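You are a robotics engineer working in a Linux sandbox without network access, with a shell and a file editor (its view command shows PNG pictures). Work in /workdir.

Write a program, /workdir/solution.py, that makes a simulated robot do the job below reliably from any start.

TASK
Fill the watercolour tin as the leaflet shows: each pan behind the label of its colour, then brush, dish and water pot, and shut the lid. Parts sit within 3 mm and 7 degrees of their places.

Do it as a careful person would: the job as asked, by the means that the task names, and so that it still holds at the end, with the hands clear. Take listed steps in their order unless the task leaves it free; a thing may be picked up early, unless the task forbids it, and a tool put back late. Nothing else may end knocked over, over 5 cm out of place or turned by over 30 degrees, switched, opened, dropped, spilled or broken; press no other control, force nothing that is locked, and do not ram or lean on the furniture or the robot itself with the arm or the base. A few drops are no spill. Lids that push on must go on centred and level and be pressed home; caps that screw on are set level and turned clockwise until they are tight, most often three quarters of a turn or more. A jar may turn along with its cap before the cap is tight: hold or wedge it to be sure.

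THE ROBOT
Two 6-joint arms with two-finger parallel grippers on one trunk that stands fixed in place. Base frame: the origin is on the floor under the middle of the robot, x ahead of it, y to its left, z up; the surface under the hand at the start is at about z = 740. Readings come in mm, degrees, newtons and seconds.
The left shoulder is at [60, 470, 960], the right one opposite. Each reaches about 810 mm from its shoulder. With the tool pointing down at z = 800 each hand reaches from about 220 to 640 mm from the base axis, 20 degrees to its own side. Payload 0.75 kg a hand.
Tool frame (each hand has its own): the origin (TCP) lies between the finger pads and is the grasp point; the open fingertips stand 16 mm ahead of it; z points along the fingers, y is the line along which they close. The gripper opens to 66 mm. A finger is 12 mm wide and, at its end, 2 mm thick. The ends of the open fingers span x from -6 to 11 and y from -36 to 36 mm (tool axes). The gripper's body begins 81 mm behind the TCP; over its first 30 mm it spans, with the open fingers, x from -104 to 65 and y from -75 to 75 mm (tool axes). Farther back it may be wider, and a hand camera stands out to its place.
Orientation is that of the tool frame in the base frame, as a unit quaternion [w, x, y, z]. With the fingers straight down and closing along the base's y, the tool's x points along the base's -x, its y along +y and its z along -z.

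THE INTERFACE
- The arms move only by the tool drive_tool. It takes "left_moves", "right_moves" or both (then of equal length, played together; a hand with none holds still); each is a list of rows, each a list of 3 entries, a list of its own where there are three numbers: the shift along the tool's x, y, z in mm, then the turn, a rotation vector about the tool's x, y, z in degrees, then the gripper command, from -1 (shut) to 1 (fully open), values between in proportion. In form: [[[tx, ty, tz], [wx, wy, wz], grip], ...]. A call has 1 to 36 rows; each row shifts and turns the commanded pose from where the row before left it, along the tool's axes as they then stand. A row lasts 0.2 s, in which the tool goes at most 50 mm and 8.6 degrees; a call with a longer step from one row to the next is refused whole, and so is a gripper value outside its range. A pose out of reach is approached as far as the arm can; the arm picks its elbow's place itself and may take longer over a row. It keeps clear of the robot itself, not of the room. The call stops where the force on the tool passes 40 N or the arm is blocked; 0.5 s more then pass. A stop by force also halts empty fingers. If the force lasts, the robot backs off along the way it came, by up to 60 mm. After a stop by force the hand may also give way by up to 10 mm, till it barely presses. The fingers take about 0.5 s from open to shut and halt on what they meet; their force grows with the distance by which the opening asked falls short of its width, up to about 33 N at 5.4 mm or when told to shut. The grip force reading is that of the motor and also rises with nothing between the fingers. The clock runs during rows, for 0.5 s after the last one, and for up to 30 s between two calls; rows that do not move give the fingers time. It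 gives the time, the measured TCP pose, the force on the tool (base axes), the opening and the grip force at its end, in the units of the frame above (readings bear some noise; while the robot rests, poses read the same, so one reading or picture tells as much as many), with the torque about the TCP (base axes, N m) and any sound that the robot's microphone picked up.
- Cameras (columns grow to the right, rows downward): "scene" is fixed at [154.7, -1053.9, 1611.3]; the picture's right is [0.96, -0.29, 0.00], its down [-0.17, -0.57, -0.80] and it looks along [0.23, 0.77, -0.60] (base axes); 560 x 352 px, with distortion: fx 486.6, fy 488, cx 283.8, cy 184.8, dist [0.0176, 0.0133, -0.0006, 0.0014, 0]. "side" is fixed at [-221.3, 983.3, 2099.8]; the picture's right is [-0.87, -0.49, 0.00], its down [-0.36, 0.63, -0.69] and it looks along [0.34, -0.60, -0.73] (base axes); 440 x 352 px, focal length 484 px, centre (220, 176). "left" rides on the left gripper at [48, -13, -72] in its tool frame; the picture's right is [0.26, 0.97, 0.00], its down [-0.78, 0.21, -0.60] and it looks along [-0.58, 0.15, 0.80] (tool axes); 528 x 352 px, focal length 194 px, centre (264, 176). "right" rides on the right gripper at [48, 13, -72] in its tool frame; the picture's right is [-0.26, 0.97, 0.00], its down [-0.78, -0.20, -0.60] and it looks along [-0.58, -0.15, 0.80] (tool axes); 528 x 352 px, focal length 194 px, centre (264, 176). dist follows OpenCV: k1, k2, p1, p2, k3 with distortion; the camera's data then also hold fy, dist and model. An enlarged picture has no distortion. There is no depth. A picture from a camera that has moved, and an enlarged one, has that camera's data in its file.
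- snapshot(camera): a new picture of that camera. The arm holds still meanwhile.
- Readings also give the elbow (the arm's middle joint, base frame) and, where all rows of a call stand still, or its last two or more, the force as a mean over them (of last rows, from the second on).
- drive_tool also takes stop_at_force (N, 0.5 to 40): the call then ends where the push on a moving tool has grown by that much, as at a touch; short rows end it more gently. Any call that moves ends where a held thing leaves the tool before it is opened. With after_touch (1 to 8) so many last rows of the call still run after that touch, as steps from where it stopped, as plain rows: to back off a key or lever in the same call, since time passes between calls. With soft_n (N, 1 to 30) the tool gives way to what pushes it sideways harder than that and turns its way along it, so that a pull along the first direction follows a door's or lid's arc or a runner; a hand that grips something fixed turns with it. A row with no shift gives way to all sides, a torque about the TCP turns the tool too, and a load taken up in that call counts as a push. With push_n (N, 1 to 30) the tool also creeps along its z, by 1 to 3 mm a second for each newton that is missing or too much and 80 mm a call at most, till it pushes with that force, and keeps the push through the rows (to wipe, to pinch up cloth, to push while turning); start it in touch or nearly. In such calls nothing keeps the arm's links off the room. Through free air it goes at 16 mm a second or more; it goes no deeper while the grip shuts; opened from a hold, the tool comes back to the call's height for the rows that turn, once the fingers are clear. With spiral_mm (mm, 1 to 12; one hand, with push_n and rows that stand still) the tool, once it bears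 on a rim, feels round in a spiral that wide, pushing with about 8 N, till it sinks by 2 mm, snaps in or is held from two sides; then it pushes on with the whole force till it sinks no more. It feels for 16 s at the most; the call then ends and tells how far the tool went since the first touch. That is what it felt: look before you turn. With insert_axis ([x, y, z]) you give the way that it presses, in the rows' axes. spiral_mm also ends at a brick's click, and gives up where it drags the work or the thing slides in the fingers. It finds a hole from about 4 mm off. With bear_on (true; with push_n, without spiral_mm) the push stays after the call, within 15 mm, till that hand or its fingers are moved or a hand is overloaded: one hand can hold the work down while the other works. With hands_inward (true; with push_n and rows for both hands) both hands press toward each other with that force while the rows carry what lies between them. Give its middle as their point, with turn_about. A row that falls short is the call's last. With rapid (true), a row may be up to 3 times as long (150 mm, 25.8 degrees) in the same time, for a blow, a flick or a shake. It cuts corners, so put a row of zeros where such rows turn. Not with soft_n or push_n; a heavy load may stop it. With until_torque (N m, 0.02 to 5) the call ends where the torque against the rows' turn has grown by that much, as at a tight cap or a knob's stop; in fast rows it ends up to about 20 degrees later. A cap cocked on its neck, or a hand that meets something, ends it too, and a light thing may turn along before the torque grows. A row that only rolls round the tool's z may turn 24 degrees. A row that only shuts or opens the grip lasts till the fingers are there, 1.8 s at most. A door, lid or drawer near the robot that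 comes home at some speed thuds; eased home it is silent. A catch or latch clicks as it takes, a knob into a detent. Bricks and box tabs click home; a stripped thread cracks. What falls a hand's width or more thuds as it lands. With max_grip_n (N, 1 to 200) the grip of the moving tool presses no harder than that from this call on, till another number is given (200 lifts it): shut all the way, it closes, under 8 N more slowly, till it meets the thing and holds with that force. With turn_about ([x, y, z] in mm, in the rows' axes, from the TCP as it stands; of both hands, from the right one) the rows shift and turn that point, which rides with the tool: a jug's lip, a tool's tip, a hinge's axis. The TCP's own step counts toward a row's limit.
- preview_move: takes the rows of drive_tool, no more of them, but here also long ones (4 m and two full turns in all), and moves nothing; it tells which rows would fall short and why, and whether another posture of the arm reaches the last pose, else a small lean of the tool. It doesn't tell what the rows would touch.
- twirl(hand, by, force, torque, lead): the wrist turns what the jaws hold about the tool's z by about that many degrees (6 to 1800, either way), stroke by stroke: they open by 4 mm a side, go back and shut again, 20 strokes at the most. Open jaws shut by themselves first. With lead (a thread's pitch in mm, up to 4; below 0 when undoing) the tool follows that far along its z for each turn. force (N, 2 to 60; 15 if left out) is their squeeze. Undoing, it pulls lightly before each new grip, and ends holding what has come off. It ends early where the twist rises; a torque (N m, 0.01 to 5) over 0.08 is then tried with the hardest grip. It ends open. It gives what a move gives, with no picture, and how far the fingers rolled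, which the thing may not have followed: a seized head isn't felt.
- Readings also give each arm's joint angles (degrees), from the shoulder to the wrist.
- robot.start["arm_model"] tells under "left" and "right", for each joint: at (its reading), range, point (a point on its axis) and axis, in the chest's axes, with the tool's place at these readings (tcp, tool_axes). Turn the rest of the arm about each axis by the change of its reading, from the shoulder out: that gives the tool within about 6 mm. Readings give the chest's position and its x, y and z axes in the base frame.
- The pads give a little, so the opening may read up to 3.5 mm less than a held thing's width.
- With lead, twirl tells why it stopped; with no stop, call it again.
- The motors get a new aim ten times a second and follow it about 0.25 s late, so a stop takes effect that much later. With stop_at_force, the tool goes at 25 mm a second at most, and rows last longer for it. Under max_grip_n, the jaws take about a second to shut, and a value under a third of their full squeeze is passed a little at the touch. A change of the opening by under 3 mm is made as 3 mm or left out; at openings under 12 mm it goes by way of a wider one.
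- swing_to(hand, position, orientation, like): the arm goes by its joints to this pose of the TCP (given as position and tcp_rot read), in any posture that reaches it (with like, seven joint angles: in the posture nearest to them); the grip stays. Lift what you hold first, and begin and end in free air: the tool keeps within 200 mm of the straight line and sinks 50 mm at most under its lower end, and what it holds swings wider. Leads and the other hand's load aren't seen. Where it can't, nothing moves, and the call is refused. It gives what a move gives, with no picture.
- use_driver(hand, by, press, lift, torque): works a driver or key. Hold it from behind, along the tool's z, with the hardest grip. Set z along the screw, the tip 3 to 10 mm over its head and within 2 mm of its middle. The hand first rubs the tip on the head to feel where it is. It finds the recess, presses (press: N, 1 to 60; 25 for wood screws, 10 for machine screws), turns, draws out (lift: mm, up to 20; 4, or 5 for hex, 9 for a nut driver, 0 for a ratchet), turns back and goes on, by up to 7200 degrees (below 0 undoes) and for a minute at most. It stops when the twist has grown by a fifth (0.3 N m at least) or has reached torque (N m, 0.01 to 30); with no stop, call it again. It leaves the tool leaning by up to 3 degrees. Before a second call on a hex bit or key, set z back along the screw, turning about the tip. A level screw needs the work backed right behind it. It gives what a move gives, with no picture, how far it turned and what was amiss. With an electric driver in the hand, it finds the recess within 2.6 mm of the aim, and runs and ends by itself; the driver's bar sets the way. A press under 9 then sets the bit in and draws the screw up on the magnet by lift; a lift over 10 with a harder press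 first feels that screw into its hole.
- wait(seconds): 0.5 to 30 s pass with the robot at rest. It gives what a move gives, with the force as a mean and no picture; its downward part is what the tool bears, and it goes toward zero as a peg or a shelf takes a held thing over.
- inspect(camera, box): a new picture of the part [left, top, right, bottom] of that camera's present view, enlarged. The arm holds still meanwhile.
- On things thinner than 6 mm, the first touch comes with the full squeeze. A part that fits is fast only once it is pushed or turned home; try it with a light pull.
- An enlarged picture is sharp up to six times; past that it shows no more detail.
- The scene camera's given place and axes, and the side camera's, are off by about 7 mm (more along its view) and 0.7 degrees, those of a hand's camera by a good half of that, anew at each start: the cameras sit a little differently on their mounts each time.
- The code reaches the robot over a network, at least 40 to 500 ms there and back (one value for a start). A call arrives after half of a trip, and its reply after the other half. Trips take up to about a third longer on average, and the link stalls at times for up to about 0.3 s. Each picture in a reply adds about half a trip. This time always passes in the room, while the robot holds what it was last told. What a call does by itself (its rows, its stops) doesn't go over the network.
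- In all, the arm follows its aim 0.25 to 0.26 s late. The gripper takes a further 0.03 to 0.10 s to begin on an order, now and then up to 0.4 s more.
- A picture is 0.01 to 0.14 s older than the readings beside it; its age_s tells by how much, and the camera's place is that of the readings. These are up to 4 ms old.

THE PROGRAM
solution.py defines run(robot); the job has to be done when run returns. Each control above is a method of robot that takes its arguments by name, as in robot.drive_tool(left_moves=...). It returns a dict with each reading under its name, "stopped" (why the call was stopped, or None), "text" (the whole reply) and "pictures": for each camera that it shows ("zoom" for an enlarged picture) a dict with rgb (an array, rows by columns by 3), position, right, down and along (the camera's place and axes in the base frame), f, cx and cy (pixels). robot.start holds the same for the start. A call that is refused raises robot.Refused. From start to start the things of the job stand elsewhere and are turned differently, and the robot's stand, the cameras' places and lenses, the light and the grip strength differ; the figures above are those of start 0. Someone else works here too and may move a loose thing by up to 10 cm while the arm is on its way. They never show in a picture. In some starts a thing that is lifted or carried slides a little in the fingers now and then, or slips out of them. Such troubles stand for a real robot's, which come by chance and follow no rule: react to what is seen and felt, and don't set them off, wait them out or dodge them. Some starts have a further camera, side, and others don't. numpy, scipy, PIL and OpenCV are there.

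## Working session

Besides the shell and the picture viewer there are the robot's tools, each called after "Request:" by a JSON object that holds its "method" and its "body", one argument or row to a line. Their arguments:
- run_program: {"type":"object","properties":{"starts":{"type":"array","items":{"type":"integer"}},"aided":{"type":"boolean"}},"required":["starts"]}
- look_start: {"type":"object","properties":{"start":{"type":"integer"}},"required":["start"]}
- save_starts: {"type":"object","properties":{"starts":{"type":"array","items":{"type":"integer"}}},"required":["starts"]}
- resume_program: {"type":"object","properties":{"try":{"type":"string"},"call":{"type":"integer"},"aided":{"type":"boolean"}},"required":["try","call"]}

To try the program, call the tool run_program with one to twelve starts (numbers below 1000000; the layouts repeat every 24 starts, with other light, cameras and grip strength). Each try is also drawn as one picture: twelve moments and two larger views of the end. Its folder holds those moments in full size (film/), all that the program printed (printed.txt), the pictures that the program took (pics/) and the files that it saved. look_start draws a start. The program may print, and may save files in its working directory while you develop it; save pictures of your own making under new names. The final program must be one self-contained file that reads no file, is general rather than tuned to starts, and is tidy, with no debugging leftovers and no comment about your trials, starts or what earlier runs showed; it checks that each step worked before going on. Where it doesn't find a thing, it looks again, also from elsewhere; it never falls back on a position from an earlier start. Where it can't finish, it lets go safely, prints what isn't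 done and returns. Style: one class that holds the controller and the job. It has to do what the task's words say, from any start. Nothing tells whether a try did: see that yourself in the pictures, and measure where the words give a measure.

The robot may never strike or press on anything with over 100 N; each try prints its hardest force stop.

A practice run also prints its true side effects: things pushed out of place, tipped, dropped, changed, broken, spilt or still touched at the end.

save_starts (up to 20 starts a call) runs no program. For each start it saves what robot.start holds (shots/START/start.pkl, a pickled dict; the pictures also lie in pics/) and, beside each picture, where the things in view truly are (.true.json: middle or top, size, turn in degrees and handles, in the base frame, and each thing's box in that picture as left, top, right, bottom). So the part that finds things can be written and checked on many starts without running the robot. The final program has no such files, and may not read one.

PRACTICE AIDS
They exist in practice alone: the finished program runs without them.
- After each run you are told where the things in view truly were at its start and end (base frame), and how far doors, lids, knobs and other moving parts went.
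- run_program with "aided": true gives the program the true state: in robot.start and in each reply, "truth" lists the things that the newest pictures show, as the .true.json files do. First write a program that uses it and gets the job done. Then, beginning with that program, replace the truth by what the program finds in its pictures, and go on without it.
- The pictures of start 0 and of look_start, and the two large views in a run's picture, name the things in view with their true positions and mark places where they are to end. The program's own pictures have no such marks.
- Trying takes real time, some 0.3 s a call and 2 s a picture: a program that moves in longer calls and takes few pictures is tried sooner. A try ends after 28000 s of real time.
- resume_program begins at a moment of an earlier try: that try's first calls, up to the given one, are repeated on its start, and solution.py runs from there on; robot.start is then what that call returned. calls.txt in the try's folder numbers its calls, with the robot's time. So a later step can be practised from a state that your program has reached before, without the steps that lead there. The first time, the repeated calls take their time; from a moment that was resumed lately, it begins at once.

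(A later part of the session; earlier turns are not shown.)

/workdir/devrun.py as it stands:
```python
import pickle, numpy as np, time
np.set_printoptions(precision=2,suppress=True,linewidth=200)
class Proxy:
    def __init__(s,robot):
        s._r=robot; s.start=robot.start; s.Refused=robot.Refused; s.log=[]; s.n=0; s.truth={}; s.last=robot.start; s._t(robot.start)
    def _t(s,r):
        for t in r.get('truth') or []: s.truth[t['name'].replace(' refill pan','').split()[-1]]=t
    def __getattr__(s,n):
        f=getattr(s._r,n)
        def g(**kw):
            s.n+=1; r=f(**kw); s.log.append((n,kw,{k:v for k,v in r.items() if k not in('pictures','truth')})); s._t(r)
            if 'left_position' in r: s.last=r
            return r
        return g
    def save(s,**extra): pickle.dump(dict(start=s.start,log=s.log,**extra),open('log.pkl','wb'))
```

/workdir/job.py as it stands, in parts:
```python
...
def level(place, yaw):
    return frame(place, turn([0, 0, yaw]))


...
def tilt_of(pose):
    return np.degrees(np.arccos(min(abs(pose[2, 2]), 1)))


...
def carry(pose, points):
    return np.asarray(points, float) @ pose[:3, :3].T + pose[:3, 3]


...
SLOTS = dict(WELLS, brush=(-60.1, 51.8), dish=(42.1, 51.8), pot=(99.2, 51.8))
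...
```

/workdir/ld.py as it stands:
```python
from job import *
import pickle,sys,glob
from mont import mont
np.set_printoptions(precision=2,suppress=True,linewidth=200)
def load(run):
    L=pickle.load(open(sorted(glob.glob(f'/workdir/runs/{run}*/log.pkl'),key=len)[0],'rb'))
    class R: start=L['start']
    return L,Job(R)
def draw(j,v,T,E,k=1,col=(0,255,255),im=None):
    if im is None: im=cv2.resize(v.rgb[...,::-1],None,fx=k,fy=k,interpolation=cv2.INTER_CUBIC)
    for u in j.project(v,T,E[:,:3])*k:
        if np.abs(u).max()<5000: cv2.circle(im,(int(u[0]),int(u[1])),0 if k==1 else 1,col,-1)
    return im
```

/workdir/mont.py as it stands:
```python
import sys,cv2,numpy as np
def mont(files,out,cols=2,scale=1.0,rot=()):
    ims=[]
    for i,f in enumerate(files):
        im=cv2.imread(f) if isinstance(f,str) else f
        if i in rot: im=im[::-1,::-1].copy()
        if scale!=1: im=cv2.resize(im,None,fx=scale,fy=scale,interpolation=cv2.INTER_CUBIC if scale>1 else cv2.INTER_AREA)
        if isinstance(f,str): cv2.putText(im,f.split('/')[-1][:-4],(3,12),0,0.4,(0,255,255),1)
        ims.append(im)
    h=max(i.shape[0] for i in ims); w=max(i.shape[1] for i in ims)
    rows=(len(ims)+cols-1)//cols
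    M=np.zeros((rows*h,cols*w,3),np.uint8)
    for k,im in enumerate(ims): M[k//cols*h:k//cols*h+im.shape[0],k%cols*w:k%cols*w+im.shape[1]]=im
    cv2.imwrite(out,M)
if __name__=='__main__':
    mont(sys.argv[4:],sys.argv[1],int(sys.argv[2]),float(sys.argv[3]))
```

Request:
{"method": "run_program", "body": {
  "starts": [126,130,131,132,133,134,144,145],
  "aided": true
}}

```text
start 126: the program ran to its end; ended at 923 s after 515 calls; force stops 0; side effects: none; picture: runs/046_start126/film.png
truly, at the start (base frame, mm): watercolour tin middle [485.0, 0.0, 747.0], turned -105.0 degrees; teal refill pan middle [317.0, 314.0, 756.0], turned -90.0 degrees; red refill pan middle [318.0, 230.0, 756.0], turned -90.0 degrees; white refill pan middle [379.0, 314.0, 756.0], turned -90.0 degrees; yellow refill pan middle [380.0, 230.0, 756.0], turned -90.0 degrees; brown refill pan middle [441.0, 314.0, 756.0], turned -90.0 degrees; pink refill pan middle [442.0, 230.0, 756.0], turned -90.0 degrees; blue refill pan middle [503.0, 314.0, 756.0], turned -90.0 degrees; orange refill pan middle [500.0, 214.0, 756.0], turned 132.0 degrees; green refill pan middle [351.0, -228.0, 756.0], turned -86.0 degrees; purple refill pan middle [356.0, -312.0, 756.0], turned -86.0 degrees; travel brush middle [539.0, -254.0, 760.0], turned 5.0 degrees; small blue dish middle [457.0, -240.0, 756.0], turned 157.0 degrees; little water pot middle [444.0, -307.0, 758.0], turned -86.0 degrees; brush board middle [446.0, -265.0, 749.0], turned -86.0 degrees; pan board middle [411.0, 272.0, 744.0], turned -90.0 degrees
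truly, at the end (base frame, mm): watercolour tin middle [487.0, 1.0, 747.0], turned -105.0 degrees; teal refill pan middle [495.0, 51.0, 754.0], turned -105.0 degrees; red refill pan middle [442.0, 12.0, 751.0], turned -105.0 degrees; white refill pan middle [460.0, -97.0, 754.0], turned -107.0 degrees; yellow refill pan middle [469.0, 111.0, 751.0], turned -106.0 degrees; brown refill pan middle [470.0, -48.0, 754.0], turned -105.0 degrees; pink refill pan middle [430.0, -36.0, 754.0], turned 77.0 degrees; blue refill pan middle [513.0, 98.0, 751.0], turned -105.0 degrees; orange refill pan middle [455.0, 62.0, 751.0], turned 75.0 degrees; green refill pan middle [486.0, 1.0, 751.0], turned -105.0 degrees; purple refill pan middle [415.0, -84.0, 751.0], turned -106.0 degrees; travel brush middle [539.0, -254.0, 760.0], turned 5.0 degrees; small blue dish middle [524.0, -56.0, 755.0], turned -107.0 degrees; little water pot middle [510.0, -108.0, 753.0], turned -131.0 degrees; watercolour tin lid middle [627.0, -38.0, 802.0], turned to 135.0 degrees (shut 0.0, open 135.0); brush board middle [446.0, -265.0, 749.0], turned -86.0 degrees
truly, parts that move: watercolour tin lid turns from 0 (shut) to 135 (open) degrees: 135 at the start, 135 to 135 on the way, 135 at the end
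real 482s cpu 82s

start 130: the program ran to its end; ended at 1203 s after 628 calls; force stops 0; side effects: travel dish is still touched; picture: runs/046_start130/film.png
truly, at the start (base frame, mm): watercolour tin middle [507.0, -8.0, 747.0], turned -86.0 degrees; teal refill pan middle [383.0, 297.0, 756.0], turned -89.0 degrees; red refill pan middle [384.0, 213.0, 756.0], turned -89.0 degrees; white refill pan middle [445.0, 298.0, 756.0], turned -89.0 degrees; yellow refill pan middle [436.0, 214.0, 756.0], turned -58.0 degrees; brown refill pan middle [507.0, 299.0, 756.0], turned -89.0 degrees; pink refill pan middle [508.0, 215.0, 756.0], turned -89.0 degrees; blue refill pan middle [569.0, 300.0, 756.0], turned -89.0 degrees; orange refill pan middle [570.0, 216.0, 756.0], turned -89.0 degrees; green refill pan middle [375.0, -213.0, 756.0], turned -93.0 degrees; purple refill pan middle [370.0, -297.0, 756.0], turned -93.0 degrees; travel brush middle [559.0, -261.0, 760.0], turned -2.0 degrees; small blue dish middle [456.0, -201.0, 756.0], turned -135.0 degrees; little water pot middle [458.0, -303.0, 758.0], turned -93.0 degrees; pan board middle [476.0, 257.0, 744.0], turned -89.0 degrees; brush board middle [466.0, -261.0, 749.0], turned -93.0 degrees
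truly, at the end (base frame, mm): watercolour tin middle [507.0, -8.0, 747.0], turned -86.0 degrees; teal refill pan middle [498.0, 43.0, 754.0], turned -86.0 degrees; red refill pan middle [461.0, -10.0, 751.0], turned -86.0 degrees; white refill pan middle [513.0, -109.0, 754.0], turned -86.0 degrees; yellow refill pan middle [454.0, 91.0, 751.0], turned -86.0 degrees; brown refill pan middle [507.0, -59.0, 754.0], turned -86.0 degrees; pink refill pan middle [464.0, -59.0, 754.0], turned -87.0 degrees; blue refill pan middle [500.0, 94.0, 754.0], turned -86.0 degrees; orange refill pan middle [456.0, 39.0, 754.0], turned -86.0 degrees; green refill pan middle [505.0, -8.0, 751.0], turned -86.0 degrees; purple refill pan middle [467.0, -114.0, 754.0], turned -86.0 degrees; travel brush middle [559.0, -261.0, 760.0], turned -2.0 degrees; small blue dish middle [400.0, -38.0, 982.0], turned -74.0 degrees; little water pot middle [458.0, -302.0, 758.0], turned -93.0 degrees; folded yellow t-shirt middle [481.0, 561.0, 792.0], turned -90.0 degrees; folded yellow t-shirt middle [487.0, 555.0, 771.0], turned -89.0 degrees
truly, parts that move: watercolour tin lid turns from 0 (shut) to 135 (open) degrees: 135 at the start, 135 to 135 on the way, 135 at the end
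red: it is not where it was
dish: it could not be brought to its place
dish: it could not be brought to its place
pot: it could not be brought to its place
pot: it could not be brought to its place
real 681s cpu 149s

start 131: the program ran to its end; ended at 795 s after 540 calls; force stops 0; side effects: none; picture: runs/046_start131/film.png
truly, at the start (base frame, mm): watercolour tin middle [412.0, -51.0, 747.0], turned -83.0 degrees; teal refill pan middle [355.0, 267.0, 756.0], turned 52.0 degrees; red refill pan middle [363.0, 198.0, 756.0], turned -95.0 degrees; white refill pan middle [433.0, 276.0, 756.0], turned -95.0 degrees; yellow refill pan middle [425.0, 192.0, 756.0], turned -95.0 degrees; brown refill pan middle [494.0, 270.0, 756.0], turned -95.0 degrees; pink refill pan middle [476.0, 174.0, 756.0], turned 84.0 degrees; blue refill pan middle [556.0, 264.0, 756.0], turned -95.0 degrees; orange refill pan middle [566.0, 168.0, 756.0], turned -63.0 degrees; green refill pan middle [334.0, -280.0, 756.0], turned -85.0 degrees; purple refill pan middle [342.0, -363.0, 756.0], turned -85.0 degrees; travel brush middle [523.0, -299.0, 760.0], turned 6.0 degrees; small blue dish middle [422.0, -272.0, 756.0], turned -85.0 degrees; little water pot middle [442.0, -366.0, 758.0], turned -108.0 degrees; pan board middle [459.0, 231.0, 744.0], turned -95.0 degrees; brush board middle [431.0, -313.0, 749.0], turned -85.0 degrees
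truly, at the end (base frame, mm): watercolour tin middle [412.0, -51.0, 747.0], turned -83.0 degrees; teal refill pan middle [405.0, -1.0, 751.0], turned -83.0 degrees; red refill pan middle [366.0, -56.0, 751.0], turned -83.0 degrees; white refill pan middle [423.0, -149.0, 754.0], turned -84.0 degrees; yellow refill pan middle [352.0, 44.0, 754.0], turned -82.0 degrees; brown refill pan middle [417.0, -101.0, 751.0], turned -83.0 degrees; pink refill pan middle [372.0, -106.0, 754.0], turned 95.0 degrees; blue refill pan middle [398.0, 52.0, 754.0], turned -82.0 degrees; orange refill pan middle [360.0, -7.0, 751.0], turned -83.0 degrees; green refill pan middle [411.0, -51.0, 751.0], turned -83.0 degrees; purple refill pan middle [379.0, -157.0, 751.0], turned -83.0 degrees; travel brush middle [523.0, -299.0, 760.0], turned 6.0 degrees; small blue dish middle [469.0, -86.0, 751.0], turned 97.0 degrees; little water pot middle [476.0, -142.0, 753.0], turned -128.0 degrees; watercolour tin lid middle [557.0, -33.0, 802.0], turned to 135.0 degrees (shut 0.0, open 135.0); folded yellow t-shirt middle [431.0, 511.0, 792.0], turned -90.0 degrees
truly, parts that move: watercolour tin lid turns from 0 (shut) to 135 (open) degrees: 135 at the start, 135 to 135 on the way, 135 at the end
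red: it is not where it was
real 456s cpu 81s

start 132: the program ran to its end; ended at 806 s after 472 calls; force stops 0; side effects: none; picture: runs/046_start132/film.png
truly, at the start (base frame, mm): watercolour tin middle [460.0, 55.0, 747.0], turned -114.0 degrees; teal refill pan middle [395.0, 365.0, 756.0], turned -93.0 degrees; red refill pan middle [395.0, 288.0, 756.0], turned 33.0 degrees; white refill pan middle [457.0, 361.0, 756.0], turned -93.0 degrees; yellow refill pan middle [452.0, 277.0, 756.0], turned -93.0 degrees; brown refill pan middle [519.0, 358.0, 756.0], turned -93.0 degrees; pink refill pan middle [514.0, 274.0, 756.0], turned -93.0 degrees; blue refill pan middle [574.0, 336.0, 756.0], turned 122.0 degrees; orange refill pan middle [576.0, 270.0, 756.0], turned -93.0 degrees; green refill pan middle [454.0, -146.0, 756.0], turned -46.0 degrees; purple refill pan middle [424.0, -248.0, 756.0], turned -101.0 degrees; travel brush middle [616.0, -238.0, 760.0], turned -10.0 degrees; small blue dish middle [527.0, -183.0, 756.0], turned -101.0 degrees; little water pot middle [522.0, -250.0, 758.0], turned 64.0 degrees; pan board middle [486.0, 317.0, 744.0], turned -93.0 degrees; watercolour tin lid middle [594.0, -4.0, 802.0], turned to 135.0 degrees (shut 0.0, open 135.0)
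truly, at the end (base frame, mm): watercolour tin middle [460.0, 55.0, 747.0], turned -114.0 degrees; teal refill pan middle [480.0, 102.0, 751.0], turned -114.0 degrees; red refill pan middle [417.0, 71.0, 754.0], turned -113.0 degrees; white refill pan middle [417.0, -37.0, 754.0], turned -117.0 degrees; yellow refill pan middle [460.0, 168.0, 754.0], turned 67.0 degrees; brown refill pan middle [439.0, 11.0, 754.0], turned -112.0 degrees; pink refill pan middle [396.0, 25.0, 754.0], turned -115.0 degrees; blue refill pan middle [500.0, 148.0, 751.0], turned -114.0 degrees; orange refill pan middle [439.0, 121.0, 754.0], turned -115.0 degrees; green refill pan middle [459.0, 56.0, 751.0], turned 67.0 degrees; purple refill pan middle [376.0, -19.0, 751.0], turned -114.0 degrees; travel brush middle [616.0, -238.0, 760.0], turned -10.0 degrees; small blue dish middle [491.0, -3.0, 754.0], turned -111.0 degrees; little water pot middle [467.0, -56.0, 753.0], turned 9.0 degrees; watercolour tin lid middle [594.0, -5.0, 802.0], turned to 135.0 degrees (shut 0.0, open 135.0); brush board middle [524.0, -225.0, 749.0], turned -101.0 degrees
truly, parts that move: watercolour tin lid turns from 0 (shut) to 135 (open) degrees: 135 at the start, 135 to 135 on the way, 135 at the end
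pot: a pose is out of reach
real 442s cpu 77s

start 133: the program ran to its end; ended at 1176 s after 640 calls; force stops 0; side effects: none; picture: runs/046_start133/film.png
truly, at the start (base frame, mm): watercolour tin middle [465.0, -99.0, 747.0], turned -113.0 degrees; teal refill pan middle [338.0, 205.0, 756.0], turned -91.0 degrees; red refill pan middle [336.0, 121.0, 756.0], turned -91.0 degrees; white refill pan middle [401.0, 220.0, 756.0], turned -153.0 degrees; yellow refill pan middle [388.0, 124.0, 756.0], turned -12.0 degrees; brown refill pan middle [462.0, 202.0, 756.0], turned -91.0 degrees; pink refill pan middle [460.0, 118.0, 756.0], turned -91.0 degrees; blue refill pan middle [524.0, 200.0, 756.0], turned -91.0 degrees; orange refill pan middle [522.0, 116.0, 756.0], turned -91.0 degrees; green refill pan middle [337.0, -319.0, 756.0], turned -94.0 degrees; purple refill pan middle [312.0, -408.0, 756.0], turned 161.0 degrees; travel brush middle [520.0, -368.0, 760.0], turned -3.0 degrees; small blue dish middle [408.0, -342.0, 756.0], turned 79.0 degrees; little water pot middle [419.0, -409.0, 758.0], turned -94.0 degrees; brush board middle [427.0, -367.0, 749.0], turned -94.0 degrees; watercolour tin lid middle [599.0, -156.0, 802.0], turned to 135.0 degrees (shut 0.0, open 135.0)
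truly, at the end (base frame, mm): watercolour tin middle [466.0, -99.0, 747.0], turned -113.0 degrees; teal refill pan middle [484.0, -50.0, 754.0], turned -113.0 degrees; red refill pan middle [423.0, -80.0, 751.0], turned -113.0 degrees; white refill pan middle [423.0, -195.0, 754.0], turned -113.0 degrees; yellow refill pan middle [462.0, 13.0, 751.0], turned -113.0 degrees; brown refill pan middle [443.0, -144.0, 754.0], turned -113.0 degrees; pink refill pan middle [402.0, -130.0, 754.0], turned -114.0 degrees; blue refill pan middle [503.0, -5.0, 751.0], turned -114.0 degrees; orange refill pan middle [441.0, -36.0, 754.0], turned -113.0 degrees; green refill pan middle [464.0, -98.0, 751.0], turned -114.0 degrees; purple refill pan middle [384.0, -174.0, 751.0], turned -113.0 degrees; travel brush middle [520.0, -368.0, 760.0], turned -3.0 degrees; small blue dish middle [499.0, -155.0, 755.0], turned -116.0 degrees; little water pot middle [468.0, -201.0, 759.0], turned -92.0 degrees; watercolour tin lid middle [600.0, -155.0, 802.0], turned to 135.0 degrees (shut 0.0, open 135.0); folded yellow t-shirt middle [431.0, 461.0, 792.0], turned -90.0 degrees
truly, parts that move: watercolour tin lid turns from 0 (shut) to 135 (open) degrees: 135 at the start, 135 to 135 on the way, 135 at the end
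real 569s cpu 89s

start 134: the program ran to its end; ended at 1277 s after 704 calls; force stops 0; side effects: none; picture: runs/046_start134/film.png
truly, at the start (base frame, mm): watercolour tin middle [480.0, -5.0, 747.0], turned -79.0 degrees; teal refill pan middle [360.0, 302.0, 756.0], turned -88.0 degrees; red refill pan middle [362.0, 218.0, 756.0], turned -88.0 degrees; white refill pan middle [422.0, 304.0, 756.0], turned -88.0 degrees; yellow refill pan middle [424.0, 220.0, 756.0], turned -88.0 degrees; brown refill pan middle [484.0, 306.0, 756.0], turned -88.0 degrees; pink refill pan middle [486.0, 222.0, 756.0], turned -88.0 degrees; blue refill pan middle [554.0, 321.0, 756.0], turned -34.0 degrees; orange refill pan middle [548.0, 224.0, 756.0], turned -88.0 degrees; green refill pan middle [367.0, -211.0, 756.0], turned -110.0 degrees; purple refill pan middle [355.0, -307.0, 756.0], turned -87.0 degrees; travel brush middle [539.0, -251.0, 760.0], turned 4.0 degrees; small blue dish middle [439.0, -219.0, 756.0], turned -87.0 degrees; little water pot middle [443.0, -303.0, 758.0], turned -87.0 degrees; brush board middle [446.0, -260.0, 749.0], turned -87.0 degrees; watercolour tin lid middle [623.0, 23.0, 802.0], turned to 135.0 degrees (shut 0.0, open 135.0)
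truly, at the end (base frame, mm): watercolour tin middle [481.0, -6.0, 747.0], turned -79.0 degrees; teal refill pan middle [469.0, 46.0, 754.0], turned -78.0 degrees; red refill pan middle [436.0, -16.0, 751.0], turned -79.0 degrees; white refill pan middle [500.0, -108.0, 754.0], turned -80.0 degrees; yellow refill pan middle [417.0, 84.0, 751.0], turned -79.0 degrees; brown refill pan middle [492.0, -56.0, 754.0], turned -78.0 degrees; pink refill pan middle [446.0, -65.0, 751.0], turned -79.0 degrees; blue refill pan middle [461.0, 94.0, 751.0], turned -79.0 degrees; orange refill pan middle [426.0, 35.0, 751.0], turned -79.0 degrees; green refill pan middle [480.0, -7.0, 751.0], turned -79.0 degrees; purple refill pan middle [455.0, -115.0, 751.0], turned -79.0 degrees; travel brush middle [539.0, -251.0, 760.0], turned 4.0 degrees; small blue dish middle [540.0, -38.0, 751.0], turned -78.0 degrees; little water pot middle [552.0, -93.0, 753.0], turned -73.0 degrees; watercolour tin lid middle [624.0, 22.0, 802.0], turned to 135.0 degrees (shut 0.0, open 135.0); brush board middle [446.0, -260.0, 749.0], turned -87.0 degrees
truly, parts that move: watercolour tin lid turns from 0 (shut) to 135 (open) degrees: 135 at the start, 135 to 135 on the way, 135 at the end
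pot: a pose is out of reach
pot: a pose is out of reach
real 636s cpu 105s

start 144: the program ran to its end; ended at 883 s after 522 calls; force stops 0; side effects: none; picture: runs/046_start144/film.png
truly, at the start (base frame, mm): watercolour tin middle [475.0, 2.0, 747.0], turned -72.0 degrees; teal refill pan middle [318.0, 314.0, 756.0], turned -94.0 degrees; red refill pan middle [312.0, 230.0, 756.0], turned -94.0 degrees; white refill pan middle [380.0, 310.0, 756.0], turned -94.0 degrees; yellow refill pan middle [374.0, 226.0, 756.0], turned -94.0 degrees; brown refill pan middle [441.0, 306.0, 756.0], turned -94.0 degrees; pink refill pan middle [436.0, 222.0, 756.0], turned -94.0 degrees; blue refill pan middle [521.0, 307.0, 756.0], turned -160.0 degrees; orange refill pan middle [498.0, 218.0, 756.0], turned -94.0 degrees; green refill pan middle [334.0, -222.0, 756.0], turned -96.0 degrees; purple refill pan middle [320.0, -294.0, 756.0], turned -7.0 degrees; travel brush middle [515.0, -279.0, 760.0], turned -5.0 degrees; small blue dish middle [421.0, -232.0, 756.0], turned -96.0 degrees; little water pot middle [413.0, -299.0, 758.0], turned 73.0 degrees; pan board middle [408.0, 266.0, 744.0], turned -94.0 degrees; watercolour tin lid middle [614.0, 47.0, 802.0], turned to 135.0 degrees (shut 0.0, open 135.0)
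truly, at the end (base frame, mm): watercolour tin middle [475.0, 2.0, 747.0], turned -72.0 degrees; teal refill pan middle [459.0, 49.0, 751.0], turned 107.0 degrees; red refill pan middle [432.0, -12.0, 751.0], turned -72.0 degrees; white refill pan middle [506.0, -98.0, 754.0], turned -74.0 degrees; yellow refill pan middle [399.0, 87.0, 754.0], turned -72.0 degrees; brown refill pan middle [490.0, -47.0, 751.0], turned -72.0 degrees; pink refill pan middle [447.0, -61.0, 751.0], turned -72.0 degrees; blue refill pan middle [444.0, 95.0, 754.0], turned 108.0 degrees; orange refill pan middle [416.0, 33.0, 754.0], turned -73.0 degrees; green refill pan middle [474.0, 1.0, 751.0], turned -72.0 degrees; purple refill pan middle [460.0, -109.0, 754.0], turned 108.0 degrees; travel brush middle [515.0, -279.0, 760.0], turned -5.0 degrees; small blue dish middle [530.0, 1.0, 759.0], turned -19.0 degrees; little water pot middle [559.0, -75.0, 757.0], turned 38.0 degrees; watercolour tin lid middle [614.0, 47.0, 802.0], turned to 135.0 degrees (shut 0.0, open 135.0); folded yellow t-shirt middle [431.0, 561.0, 792.0], turned -90.0 degrees
truly, parts that move: watercolour tin lid turns from 0 (shut) to 135 (open) degrees: 135 at the start, 135 to 135 on the way, 135 at the end
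dish: the right arm was stopped: stopped in row 1 (right hand): the held thing left the tool; the commanded pose is now the measured one
real 486s cpu 86s

start 145: the program ran to its end; ended at 716 s after 464 calls; force stops 0; side effects: none; picture: runs/046_start145/film.png
truly, at the start (base frame, mm): watercolour tin middle [413.0, -17.0, 747.0], turned -86.0 degrees; teal refill pan middle [290.0, 318.0, 756.0], turned -88.0 degrees; red refill pan middle [282.0, 216.0, 756.0], turned -62.0 degrees; white refill pan middle [352.0, 320.0, 756.0], turned -88.0 degrees; yellow refill pan middle [355.0, 236.0, 756.0], turned -88.0 degrees; brown refill pan middle [414.0, 322.0, 756.0], turned -88.0 degrees; pink refill pan middle [417.0, 238.0, 756.0], turned -88.0 degrees; blue refill pan middle [476.0, 324.0, 756.0], turned -88.0 degrees; orange refill pan middle [479.0, 240.0, 756.0], turned -88.0 degrees; green refill pan middle [305.0, -217.0, 756.0], turned -92.0 degrees; purple refill pan middle [304.0, -314.0, 756.0], turned 69.0 degrees; travel brush middle [490.0, -260.0, 760.0], turned -1.0 degrees; small blue dish middle [393.0, -220.0, 756.0], turned -92.0 degrees; little water pot middle [397.0, -318.0, 758.0], turned 117.0 degrees; pan board middle [385.0, 279.0, 744.0], turned -88.0 degrees; brush board middle [397.0, -262.0, 749.0], turned -92.0 degrees
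truly, at the end (base frame, mm): watercolour tin middle [415.0, -16.0, 747.0], turned -86.0 degrees; teal refill pan middle [410.0, 34.0, 751.0], turned -86.0 degrees; red refill pan middle [369.0, -20.0, 751.0], turned -86.0 degrees; white refill pan middle [421.0, -118.0, 751.0], turned -86.0 degrees; yellow refill pan middle [361.0, 82.0, 751.0], turned -87.0 degrees; brown refill pan middle [417.0, -67.0, 751.0], turned -86.0 degrees; pink refill pan middle [372.0, -71.0, 751.0], turned -86.0 degrees; blue refill pan middle [405.0, 87.0, 754.0], turned -84.0 degrees; orange refill pan middle [364.0, 33.0, 754.0], turned -87.0 degrees; green refill pan middle [413.0, -16.0, 751.0], turned -86.0 degrees; purple refill pan middle [376.0, -120.0, 751.0], turned 94.0 degrees; travel brush middle [490.0, -260.0, 760.0], turned -1.0 degrees; small blue dish middle [471.0, -54.0, 754.0], turned -85.0 degrees; little water pot middle [474.0, -111.0, 753.0], turned 86.0 degrees; watercolour tin lid middle [560.0, -6.0, 802.0], turned to 135.0 degrees (shut 0.0, open 135.0); folded yellow t-shirt middle [381.0, 561.0, 792.0], turned -90.0 degrees
truly, parts that move: watercolour tin lid turns from 0 (shut) to 135 (open) degrees: 135 at the start, 135 to 135 on the way, 135 at the end
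green: it is not where it was
real 425s cpu 84s
```

```bash
cd /workdir && grep -B22 -A45 'TROUBLE' runs/046_start144/trace.txt | cut -c1-230
```

```text
[450 v150 761s]   part see_hold 75 0.78 0.23 [-0.  -0.6 -1.3] [-0.4 -0.  -0. ] z780.4
[450 v150 761s]   part see_hold 54 0.56 0.21 [-0.  -1.2 -1.3] [-1.8 -0.   0. ] z780.4
[452 v151 764s]   part see_hold 75 0.78 0.16 [-0. -0.  0.] [-0. -0. -0.] z791.3
[452 v151 764s]   part see_hold 76 0.79 0.16 [-0. -0.  0.] [-0. -0. -0.] z791.3
[452 v151 764s]   part see_hold 64 0.67 0.2 [ 0.   5.1 -1.9] [-17.2  -0.    0. ] z789.4
[452 v151 764s]   part see_hold 38 0.4 0.17 [-0.   6.4 -2.9] [-8.  0.  0.] z788.4
[453 v152 764s]   tin see_both FAIL 176 0.5 0.19  z750.1 tilt0.3
[455 v153 768s]   tin survey_tin OK 222 0.61 0.13 [ 0.3 -0.  -0.2] [-0.2  0.1 -0.6] z750.2 tilt0.3
[455 v153 768s] SURVEY right [471.8  -3.1 750.1] -72.4 lid 135 TRUE [475.0, 2.0, 747.0] -72.0 135.0
[457 v154 773s]   part see_hold 8 0.08 0.06 [-0.  0. -0.] [0. 0. 0.] z804.3
[457 v154 773s]   part see_hold 43 0.45 0.11 [-0.   2.8 -1.6] [-0.1 -0.  -0. ] z802.7
[457 v154 773s]   part see_hold 70 0.73 0.19 [ 0.1 -0.6 -3.8] [-2.5 -0.   0. ] z800.5
[457 v154 773s]   part see_hold 55 0.57 0.18 [ 0.1 -1.3 -3.3] [-6.6 -0.  -0. ] z801.0
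[458 v155 773s]   tin see_both OK 211 0.55 0.21 [ 0.9 -1.5 -0.2] [ 0.1 -0.5  0.1] z750.0 tilt0.2
[460 v155 778s]   ease insert z776.5 [ 0.3 -0.2  0. ] [0.8, 1.4, -1.8] 
[461 v156 778s]   part see_hold 44 0.46 0.12 [ 0.  0. -0.] [-0. -0. -0.] z775.9
[461 v156 778s]   part see_hold 43 0.45 0.11 [ 0.   0.1 -0.1] [ 0. -0. -0.] z775.9
[461 v156 778s]   part see_hold 68 0.71 0.12 [-0.   0.3 -0.4] [ 1.8 -0.  -0. ] z775.5
[461 v156 778s]   part see_hold 68 0.71 0.16 [-0.   0.3 -0.4] [ 1.8 -0.  -0. ] z775.5
[462 v157 778s]   tin see_both FAIL 119 0.78 0.22  z749.9 tilt0.3
[464 v158 783s]   tin survey_tin OK 208 0.63 0.14 [-0.8  1.8 -0.6] [-0.3  0.2 -0. ] z749.4 tilt0.4
[464 v158 783s] SURVEY right [472.1  -3.1 749.3] -72.3 lid 135 TRUE [475.0, 2.0, 747.0] -72.0 135.0
[467 v158 793s] TROUBLE the right arm was stopped: stopped in row 1 (right hand): the held thing left the tool; the commanded pose is now the measured one 0.0
[470 v158 797s] INSTALL dish
[472 v159 801s]   tin verify OK 188 0.86 0.27 [ 0.1 -1.9  0.7] [0.2 0.  0. ] z750.0 tilt0.2
[472 v159 801s]   part verify 28 0.29 0.06 [-0.3  1.9  2. ] [ 1.5 -0.4  0.2] z758.7
[474 v160 804s]   tin verify OK 141 0.78 0.26 [ 0.1  0.1 -0.2] [ 0.  -0.2  0. ] z749.9 tilt0.2
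[474 v160 804s]   part verify 26 0.27 0.06 [-0.4  1.5  1.8] [ 1.6 -0.4  0.2] z758.4
[476 v161 808s]   tin verify OK 238 0.78 0.25 [-0.3 -0.1  0.3] [-0.   0.2  0.1] z750.0 tilt0.2
[476 v161 808s]   part verify 34 0.35 0.06 [-0.   3.   2.3] [ 1.7 -0.4  0.1] z759.1
[476 v161 808s] INSTALL pot
[476 v161 808s]  plan 0 26.5 ('right', 20, 180) 44 0.4s
[478 v162 814s]   part confirm 94 0.98 0.4 [ 0.5 -1.2  0.1] [-0. -0. -0.] z766.1
[480 v163 817s]   part confirm 96 1.0 0.4 [0.  0.4 0.2] [-0. -0. -0.] z766.3
[482 v163 821s]   lower -0.5 last 0 
[485 v164 824s]   part see_hold 23 0.24 0.31 [ 0. -0.  0.] [ 0.  0. -0.] z798.1
[485 v164 824s]   part see_hold 59 0.61 0.32 [ 0.7 -0.   0.3] [ 0. -0. -0.] z798.3
[485 v164 824s]   part see_hold 86 0.9 0.32 [-0.4 -0.2  1.4] [ 0.  -0.1 -0. ] z799.4
[485 v164 824s]   part see_hold 86 0.9 0.31 [-0.4 -0.2  1.4] [ 0.  -0.1 -0. ] z799.4
[487 v165 827s]   part see_hold 80 0.83 0.32 [-0. -0. -0.] [ 0. -0. -0.] z808.5
[488 v166 827s]   tin see_both OK 235 0.72 0.28 [ 0.2 -0.9 -0.3] [ 0.1 -0.3 -0.2] z750.0 tilt0.2
[490 v166 833s]   ease insert z771.8 [-2.  -0.  -3.7] [1.0, 1.1, -1.5] 
[491 v167 833s]   part see_hold 87 0.91 0.32 [-0. -0. -0.] [ 0.  0. -0.] z776.2
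[492 v168 833s]   tin see_both FAIL 35 0.51 0.16  z750.2 tilt0.1
[494 v169 837s]   tin survey_tin OK 252 0.61 0.14 [-0.7  0.2  0.7] [0.6 0.3 0.2] z750.2 tilt0.4
[494 v169 837s] SURVEY right [469.5  -3.4 750.3] -72.0 lid 135 TRUE [475.0, 2.0, 747.0] -72.0 135.0
[496 v170 841s]   part see_hold 82 0.85 0.31 [-0. -0. -0.] [ 0.  0. -0.] z807.5
[497 v171 841s]   tin see_both OK 237 0.7 0.26 [ 0.4 -0.2 -0.6] [-0.6 -0.3 -0.2] z750.1 tilt0.2
[499 v171 846s]   ease insert z771.9 [0.2 0.6 4.3] [-6.2, -5.1, -0.2] 
[500 v172 846s]   part see_hold 90 0.94 0.33 [-0. -0. -0.] [ 0.  0. -0.] z784.2
[501 v173 846s]   tin see_both FAIL 54 0.69 0.2  z750.2 tilt0.1
[503 v174 850s]   tin survey_tin OK 236 0.61 0.14 [0.  2.6 0.8] [-0.2  0.4 -0.2] z750.8 tilt0.5
[503 v174 850s] SURVEY right [471.9  -3.1 750.6] -72.4 lid 135 TRUE [475.0, 2.0, 747.0] -72.0 135.0
[514 v174 871s]   lower 157.7 last 7.1 (-1.7 -1.1 -1.3|-2) (-0.3 0.4 -16.7|0) (-0.2 -0.2 -3.5|2) (0.1 -0.5 -2.4|2) (-0.6 0.9 -1.4|2) (-0.2 -0.2 -0.5|2) (0.4 -0.3 -4.4|-2) (0.2 0.5 -0.8|-2) (0.9 0.0 1.4|1) (0.7 -0.3 4.2|0)
[514 v174 871s] PROP [-3.1  0. ] -0.8
[517 v174 876s]   LETGO calls 3 rose 44.2 at [ -3.1  -1.  153.1] tilt 20
[518 v175 876s]   tin verify OK 36 0.88 0.34 [ 0.6 -3.1 -0.3] [ 0.4 -0.2  0.3] z750.3 tilt0.0
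[518 v175 876s]   part verify 80 0.83 0.19 [-0.2  2.8  1.6] [ 0.6  0.  -0. ] z764.1
[518 v175 876s]  NOT HOME pot [-0.2  2.8  1.6] [ 0.6  0.  -0. ] TRUE [559.0, -75.0, 757.0] tilt 14 off [-0.   4.3] dyaw 20.0 tin [475.0, 2.0] -72.0
[520 v176 879s]   tin verify OK 105 0.79 0.3 [-0.1  0.9 -0.4] [-0.1 -0.   0.1] z749.9 tilt0.2
[520 v176 879s]   part verify 67 0.7 0.25 [-0.4  1.8  2. ] [0.5 0.7 0. ] z764.1
[520 v176 879s]  HOME pot [-0.4  1.8  2. ] [0.5 0.7 0. ] TRUE [559.0, -75.0, 757.0] tilt 14 off [-0.   4.3] dyaw 20.0 tin [475.0, 2.0] -72.0
[522 v177 883s]   tin verify OK 264 0.72 0.2 [-0.9 -0.4  0. ] [ 0.  -0.  -0.3] z750.1 tilt0.1
[522 v177 883s]   part verify 83 0.86 0.29 [-0.5  2.6  1.7] [0.9 0.5 0. ] z763.9
[522 v177 883s]  NOT HOME pot [-0.5  2.6  1.7] [0.9 0.5 0. ] TRUE [559.0, -75.0, 757.0] tilt 14 off [-0.   4.3] dyaw 20.0 tin [475.0, 2.0] -72.0
```

```bash
cd /workdir && grep -B8 -A4 'TROUBLE a pose' runs/046_start132/trace.txt runs/046_start134/trace.txt | cut -c15-230; echo; grep -m1 -B40 'TROUBLE it could' runs/046_start130/trace.txt | cut -c1-200
```

```text
132/trace.txt-[423 v142 729s]   part see_hold 82 0.85 0.33 [ 0. -0.  0.] [ 0. -0.  0.] z793.9
132/trace.txt-[425 v143 733s]   part see_hold 93 0.97 0.34 [ 0. -0.  0.] [ 0. -0.  0.] z808.5
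132/trace.txt-[426 v144 733s]   tin see_both OK 287 0.83 0.25 [0.3 0.7 0.2] [-0.   0.1  0. ] z750.6 tilt0.1
132/trace.txt-[428 v144 738s]   ease insert z773.1 [0.8 1.1 0. ] [4.5, 4.4, 0.0] 
132/trace.txt-[429 v145 738s]   part see_hold 93 0.97 0.31 [-0. -0.  0.] [ 0. -0.  0.] z780.5
132/trace.txt-[430 v146 738s]   tin see_both FAIL 63 0.76 0.22  z750.4 tilt0.1
132/trace.txt-[432 v147 743s]   tin survey_tin OK 340 0.86 0.25 [ 0.2 -0.4 -1.7] [-0.4 -0.6 -0.1] z750.0 tilt0.8
132/trace.txt-[432 v147 743s] SURVEY right [459.   54.9 748.8] -113.7 lid 135 TRUE [460.0, 55.0, 747.0] -114.0 135.0
132/trace.txt:[432 v147 743s] TROUBLE a pose is out of reach 30.7
132/trace.txt-[434 v147 747s] INSTALL pot
132/trace.txt-[436 v148 751s]   part see_hold 89 0.93 0.33 [-0. -0.  0.] [ 0. -0.  0.] z806.0
132/trace.txt-[437 v149 751s]   tin see_both OK 255 0.72 0.25 [-0.3  0.9  2.1] [0.7 0.7 0.1] z750.7 tilt0.1
132/trace.txt-[442 v149 762s]   LETGO calls 3 rose 32.2 at [ -39.4 -170.4   -3.8] tilt 8

134/trace.txt-[587 v176 1078s]   part see_hold 90 0.94 0.31 [-0.3 -0.4  0.9] [-0.   0.1 -0. ] z801.2
134/trace.txt-[589 v177 1081s]   part see_hold 88 0.92 0.33 [-0. -0. -0.] [0. 0. 0.] z807.3
134/trace.txt-[590 v178 1081s]   tin see_both OK 254 0.79 0.25 [ 0.1 -1.1  0.1] [0. 0. 0.] z750.3 tilt0.1
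134/trace.txt-[592 v178 1088s]   ease insert z772.6 [0.4 0.3 0.9] [-2.1, -2.1, -2.4] 
134/trace.txt-[593 v179 1088s]   part see_hold 95 0.99 0.36 [-0. -0. -0.] [-0.  0. -0.] z781.0
134/trace.txt-[594 v180 1088s]   tin see_both FAIL 67 0.68 0.25  z750.3 tilt0.1
134/trace.txt-[596 v181 1093s]   tin survey_tin OK 293 0.72 0.16 [ 0.1  3.4 -1.3] [-0.1  0.  -0.2] z749.2 tilt0.3
134/trace.txt-[596 v181 1093s] SURVEY right [483.3  -8.4 748.8] -79.5 lid 135 TRUE [481.0, -6.0, 747.0] -79.0 135.0
134/trace.txt:[596 v181 1093s] TROUBLE a pose is out of reach 30.7
134/trace.txt-[598 v181 1098s] INSTALL pot
134/trace.txt-[600 v182 1101s]   part see_hold 88 0.92 0.33 [ 0. -0. -0.] [-0.  0.  0.] z808.4
134/trace.txt-[601 v183 1101s]   tin see_both OK 147 0.7 0.25 [-0.5 -2.5  1.8] [ 0.1  0.2 -0. ] z750.4 tilt0.1
134/trace.txt-[606 v183 1113s]   LETGO calls 3 rose 40.6 at [  20.5 -165.6   -3.6] tilt 16

134/trace.txt-[617 v187 1130s]   part see_hold 79 0.82 0.31 [ 0.1 -0.   0.1] [ 0. -0. -0.] z790.6
134/trace.txt-[619 v188 1133s]   part see_hold 83 0.86 0.33 [ 0. -0.  0.] [ 0. -0. -0.] z810.5
134/trace.txt-[620 v189 1133s]   tin see_both OK 269 0.77 0.26 [ 0.5 -0.7 -0.5] [ 0.  -0.2  0.2] z750.3 tilt0.1
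134/trace.txt-[622 v189 1139s]   ease insert z772.4 [-0.  -1.4 -0.3] [-3.7, -3.0, -2.1] 
134/trace.txt-[623 v190 1139s]   part see_hold 93 0.97 0.35 [ 0. -0.  0.] [ 0. -0. -0.] z779.9
134/trace.txt-[624 v191 1139s]   tin see_both FAIL 44 0.6 0.2  z750.2 tilt0.0
134/trace.txt-[626 v192 1144s]   tin survey_tin OK 295 0.72 0.16 [ 0.3  2.9 -1. ] [-0.1  0.2 -0.2] z749.1 tilt0.2
134/trace.txt-[626 v192 1144s] SURVEY right [483.2  -8.8 749.1] -79.6 lid 135 TRUE [481.0, -6.0, 747.0] -79.0 135.0
134/trace.txt:[626 v192 1144s] TROUBLE a pose is out of reach 30.7
134/trace.txt-[628 v192 1149s] INSTALL pot
134/trace.txt-[630 v193 1152s]   part see_hold 86 0.9 0.32 [ 0. -0.  0.] [ 0. -0. -0.] z805.7
134/trace.txt-[631 v194 1152s]   tin see_both OK 136 0.72 0.23 [-0.7 -2.1  1.4] [ 0.1 -0.   0. ] z750.4 tilt0.1
134/trace.txt-[636 v194 1164s]   LETGO calls 3 rose 38.8 at [  21.5 -166.    -3.9] tilt 15

134/trace.txt-[647 v198 1181s]   part see_hold 80 0.83 0.29 [-0.3 -0.4  0.1] [ 0.1 -0.2 -0. ] z790.7
134/trace.txt-[649 v199 1184s]   part see_hold 83 0.86 0.32 [-0.  -0.1 -0. ] [ 0. -0. -0.] z808.1
134/trace.txt-[650 v200 1184s]   tin see_both OK 261 0.76 0.26 [ 0.4 -0.9 -0.4] [-0.  -0.2  0.2] z750.3 tilt0.1
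134/trace.txt-[652 v200 1191s]   ease insert z773.0 [-1.1 -1.5 -1.8] [0.3, 0.3, -1.2] 
134/trace.txt-[653 v201 1191s]   part see_hold 89 0.93 0.35 [-0.  -0.1 -0. ] [ 0. -0. -0.] z778.4
134/trace.txt-[654 v202 1191s]   tin see_both FAIL 39 0.56 0.19  z750.4 tilt0.1
134/trace.txt-[656 v203 1196s]   tin survey_tin OK 289 0.71 0.17 [ 0.1  2.8 -1.2] [-0.2  0.4 -0.2] z748.9 tilt0.4
134/trace.txt-[656 v203 1196s] SURVEY right [482.9  -8.6 748.9] -79.6 lid 135 TRUE [481.0, -6.0, 747.0] -79.0 135.0
134/trace.txt:[656 v203 1196s] TROUBLE a pose is out of reach 30.7
134/trace.txt-[658 v203 1200s] INSTALL pot
134/trace.txt-[660 v204 1203s]   part see_hold 86 0.9 0.33 [-0. -0. -0.] [ 0. -0. -0.] z805.5
134/trace.txt-[661 v205 1203s]   tin see_both OK 137 0.7 0.23 [-0.6 -2.3  1.6] [ 0.1 -0.2  0. ] z750.4 tilt0.1
134/trace.txt-[666 v205 1215s]   LETGO calls 3 rose 39.6 at [  20.9 -166.8   -4.4] tilt 15

[456 v155 861s]   LETGO calls 3 rose 34.4 at [ -42.1 -169.7   -2.3] tilt 0
[457 v156 861s]   part confirm 96 1.0 0.36 [ 1.  -1.3 -0.5] [ 0.  -0.  -0.3] z754.5
[457 v156 861s] INSTALL dish
[457 v156 861s]  plan 0 79.7 ('right', 35, 90) 56.00000000000001 0.1s
[457 v156 861s]  plan 27 79.7 ('right', 35, 90) 56.00000000000001 0.1s
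[459 v157 866s]   part confirm 96 1.0 0.35 [-1.3  1.7 -0.5] [ 0.1  0.  -0.1] z754.0
[460 v157 870s]   ease take z764.3 [-1.   0.3 -0.9] [-0.2, -2.3, -0.1] 
[461 v158 870s]   part confirm 96 1.0 0.33 [-0.  -0.2  0.3] [-0.1 -0.   0.1] z754.2
[462 v158 874s]   ease take z749.6 [-0.4 -0.1 -0.3] [-0.9, -1.8, -0.5] 
[463 v158 875s]   lower -0.3 last 0 
[466 v159 878s]   part see_hold 23 0.24 0.25 [-0.  -0.   0.1] [0. 0. 0.] z780.9
[466 v159 878s]   part see_hold 84 0.88 0.25 [-0.  -0.5  0.4] [-0.  0.  0.] z781.2
[466 v159 878s]   part see_hold 81 0.84 0.25 [-0.  -0.2  0.6] [ 0. -0.  0.] z781.4
[466 v159 878s]   part see_hold 71 0.74 0.26 [-0.  -1.3  0.8] [-3. -0. -0.] z781.6
[468 v160 882s]   part see_hold 80 0.83 0.2 [-0.  0.  0.] [-0.  0. -0.] z798.8
[469 v161 882s]   tin see_both FAIL 140 0.41 0.17  z750.2 tilt0.2
[471 v162 886s]   tin survey_tin OK 218 0.66 0.17 [ 1.6 -0.7 -1.3] [-0.3  0.5 -0.3] z749.3 tilt0.5
[471 v162 886s] SURVEY right [510.7  -9.8 749.4] -85.8 lid 135 TRUE [507.0, -8.0, 747.0] -86.0 135.0
[473 v163 892s]   part see_hold 77 0.8 0.18 [-0.  0. -0.] [-0.  0.  0.] z804.7
[474 v164 892s]   tin see_both FAIL 162 0.45 0.17  z750.2 tilt0.3
[476 v165 897s]   tin survey_tin OK 201 0.65 0.17 [0.  0.1 0.4] [ 0.1 -0.3 -0. ] z749.8 tilt0.2
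[476 v165 897s] SURVEY right [510.8  -9.9 749.8] -85.8 lid 135 TRUE [507.0, -8.0, 747.0] -86.0 135.0
[478 v166 902s]   part see_hold 71 0.74 0.16 [-0.  0. -0.] [-0. -0. -0.] z806.0
[478 v166 902s]   part see_hold 71 0.74 0.16 [-0.   0.1 -0. ] [-0. -0. -0.] z806.0
[478 v166 902s]   part see_hold 66 0.69 0.16 [-0. -0.  0.] [-0.5 -0.1 -0. ] z806.1
[478 v166 902s]   part see_hold 65 0.68 0.23 [-0.   0.3 -0.1] [ 0.4 -0.  -0. ] z806.0
[479 v167 902s]   tin see_both FAIL 170 0.5 0.14  z750.4 tilt0.3
[481 v168 907s]   tin survey_tin OK 217 0.68 0.18 [-0.3 -2.  -0.2] [ 0.  -0.3  0.5] z749.7 tilt0.2
[481 v168 907s] SURVEY right [508.8  -9.8 749.6] -85.2 lid 135 TRUE [507.0, -8.0, 747.0] -86.0 135.0
[483 v169 912s]   part see_hold 82 0.85 0.18 [-0.   0.  -0.1] [ 0. -0. -0.] z802.1
[484 v170 912s]   tin see_both FAIL 151 0.44 0.16  z750.4 tilt0.4
[486 v171 917s]   tin survey_tin OK 218 0.69 0.16 [-0.3  0.2 -0. ] [ 0.1 -0.1 -0. ] z749.6 tilt0.3
[486 v171 917s] SURVEY right [509.   -9.4 749.6] -85.3 lid 135 TRUE [507.0, -8.0, 747.0] -86.0 135.0
[488 v172 922s]   part see_hold 75 0.78 0.18 [ 0.   0.  -0.1] [ 0. -0. -0.] z806.5
[488 v172 922s]   part see_hold 74 0.77 0.17 [-0.   0.1 -0.1] [ 0. -0. -0.] z806.5
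[488 v172 922s]   part see_hold 74 0.77 0.18 [-0.  -0.  -0.1] [ 0.1 -0.  -0. ] z806.5
[488 v172 922s]   part see_hold 74 0.77 0.24 [-0.  -0.  -0.1] [ 0.1 -0.  -0. ] z806.5
[489 v173 922s]   tin see_both FAIL 177 0.5 0.16  z750.0 tilt0.3
[491 v174 927s]   tin survey_tin OK 199 0.64 0.15 [0.4 1.8 0.1] [-0.2  0.6 -0.5] z749.4 tilt0.5
[491 v174 927s] SURVEY right [510.8  -9.7 749.6] -85.7 lid 135 TRUE [507.0, -8.0, 747.0] -86.0 135.0
[491 v174 927s] TROUBLE it could not be brought to its place 42.9
```

```bash
cd /workdir && cat > mkseat.py <<'E'
from ld import *
import devbase,re
D=[]
for d in sorted(sum((glob.glob(f'runs/{r}_start*') for r in ('046','045','044')),[])):
    L=pickle.load(open(d+'/log.pkl','rb'))
    for i,v in enumerate(L['views']):
        pc=[c for c in v.calls if c[0]=='part' and c[4] is None and list(c[3])[:3]==[4,4,2] and c[1]!='BRUSH']
        tc=[c for c in v.calls if c[0]=='tin' and c[-1] is not None]
        if not pc or not tc: continue
        tin=tc[-1][-1]; s=inv(tin)@pc[0][2]
        name=min(SLOTS,key=lambda n:norm(np.array(SLOTS[n])-s[:2,3]))
        t=v.truth.get(name); T=v.truth['tin']
        if t is None: continue
        off=carry(inv(level(T['centre'][:2]+[0],T['yaw'])),t['centre'])[:2]-SLOTS[name]
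        z=t['centre'][2]-(753 if name=='pot' else 751)
        D.append(dict(run=d[5:],i=i,name=name,kind=pc[0][1],slot=pc[0][2],old=pc[0][-1],z=z,tilt=t['tilt'],off=off,above=v.tag.endswith('above'),
            view=SimpleNamespace(rgb=v.rgb,f=v.f,centre=v.centre,hand=v.hand,camera=v.camera,opening=v.opening,white=v.white),tin=tin))
pickle.dump(D,open('seat.pkl','wb'))
import collections
print(len(D),collections.Counter((d['kind'],d['z']>1.5) for d in D))
def oldhome(d):
    e=inv(d['slot'])@d['old'][0]; return d['old'][1]>.58 and norm(e[:2,3]/[1.8,2.3])<1 and e[2,3]<2.2 and tilt_of(e)<4.5
print(collections.Counter((d['kind'],'bad' if d['z']>1.5 else 'good',oldhome(d)) for d in D))
print(collections.Counter((d['kind'],d['z'],d['tilt']) for d in D))
E
python3 mkseat.py; ls -la seat.pkl
```

```text
937 Counter({('PAN', False): 679, ('PAN', True): 124, ('POT', False): 59, ('DISH', False): 54, ('DISH', True): 15, ('POT', True): 6})
Counter({('PAN', 'good', np.True_): 598, ('PAN', 'bad', np.True_): 92, ('PAN', 'good', False): 81, ('POT', 'good', np.True_): 59, ('DISH', 'good', np.True_): 53, ('PAN', 'bad', np.False_): 32, ('DISH', 'bad', np.False_): 8, ('DISH', 'bad', np.True_): 7, ('POT', 'bad', False): 4, ('POT', 'bad', np.True_): 2, ('DISH', 'good', False): 1})
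Counter({('PAN', 0.0, 0): 679, ('PAN', 3.0, 8): 76, ('POT', 0.0, 0): 59, ('DISH', 0.0, 0): 54, ('PAN', 3.0, 15): 24, ('PAN', 3.0, 14): 18, ('PAN', 3.0, 16): 6, ('DISH', 4.0, 9): 6, ('DISH', 3.0, 9): 3, ('POT', 6.0, 0): 3, ('DISH', 8.0, 5): 3, ('POT', 4.0, 14): 3, ('DISH', 3.0, 12): 3})
-rw-r--r-- 1 agent agent 523462633 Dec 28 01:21 seat.pkl
```

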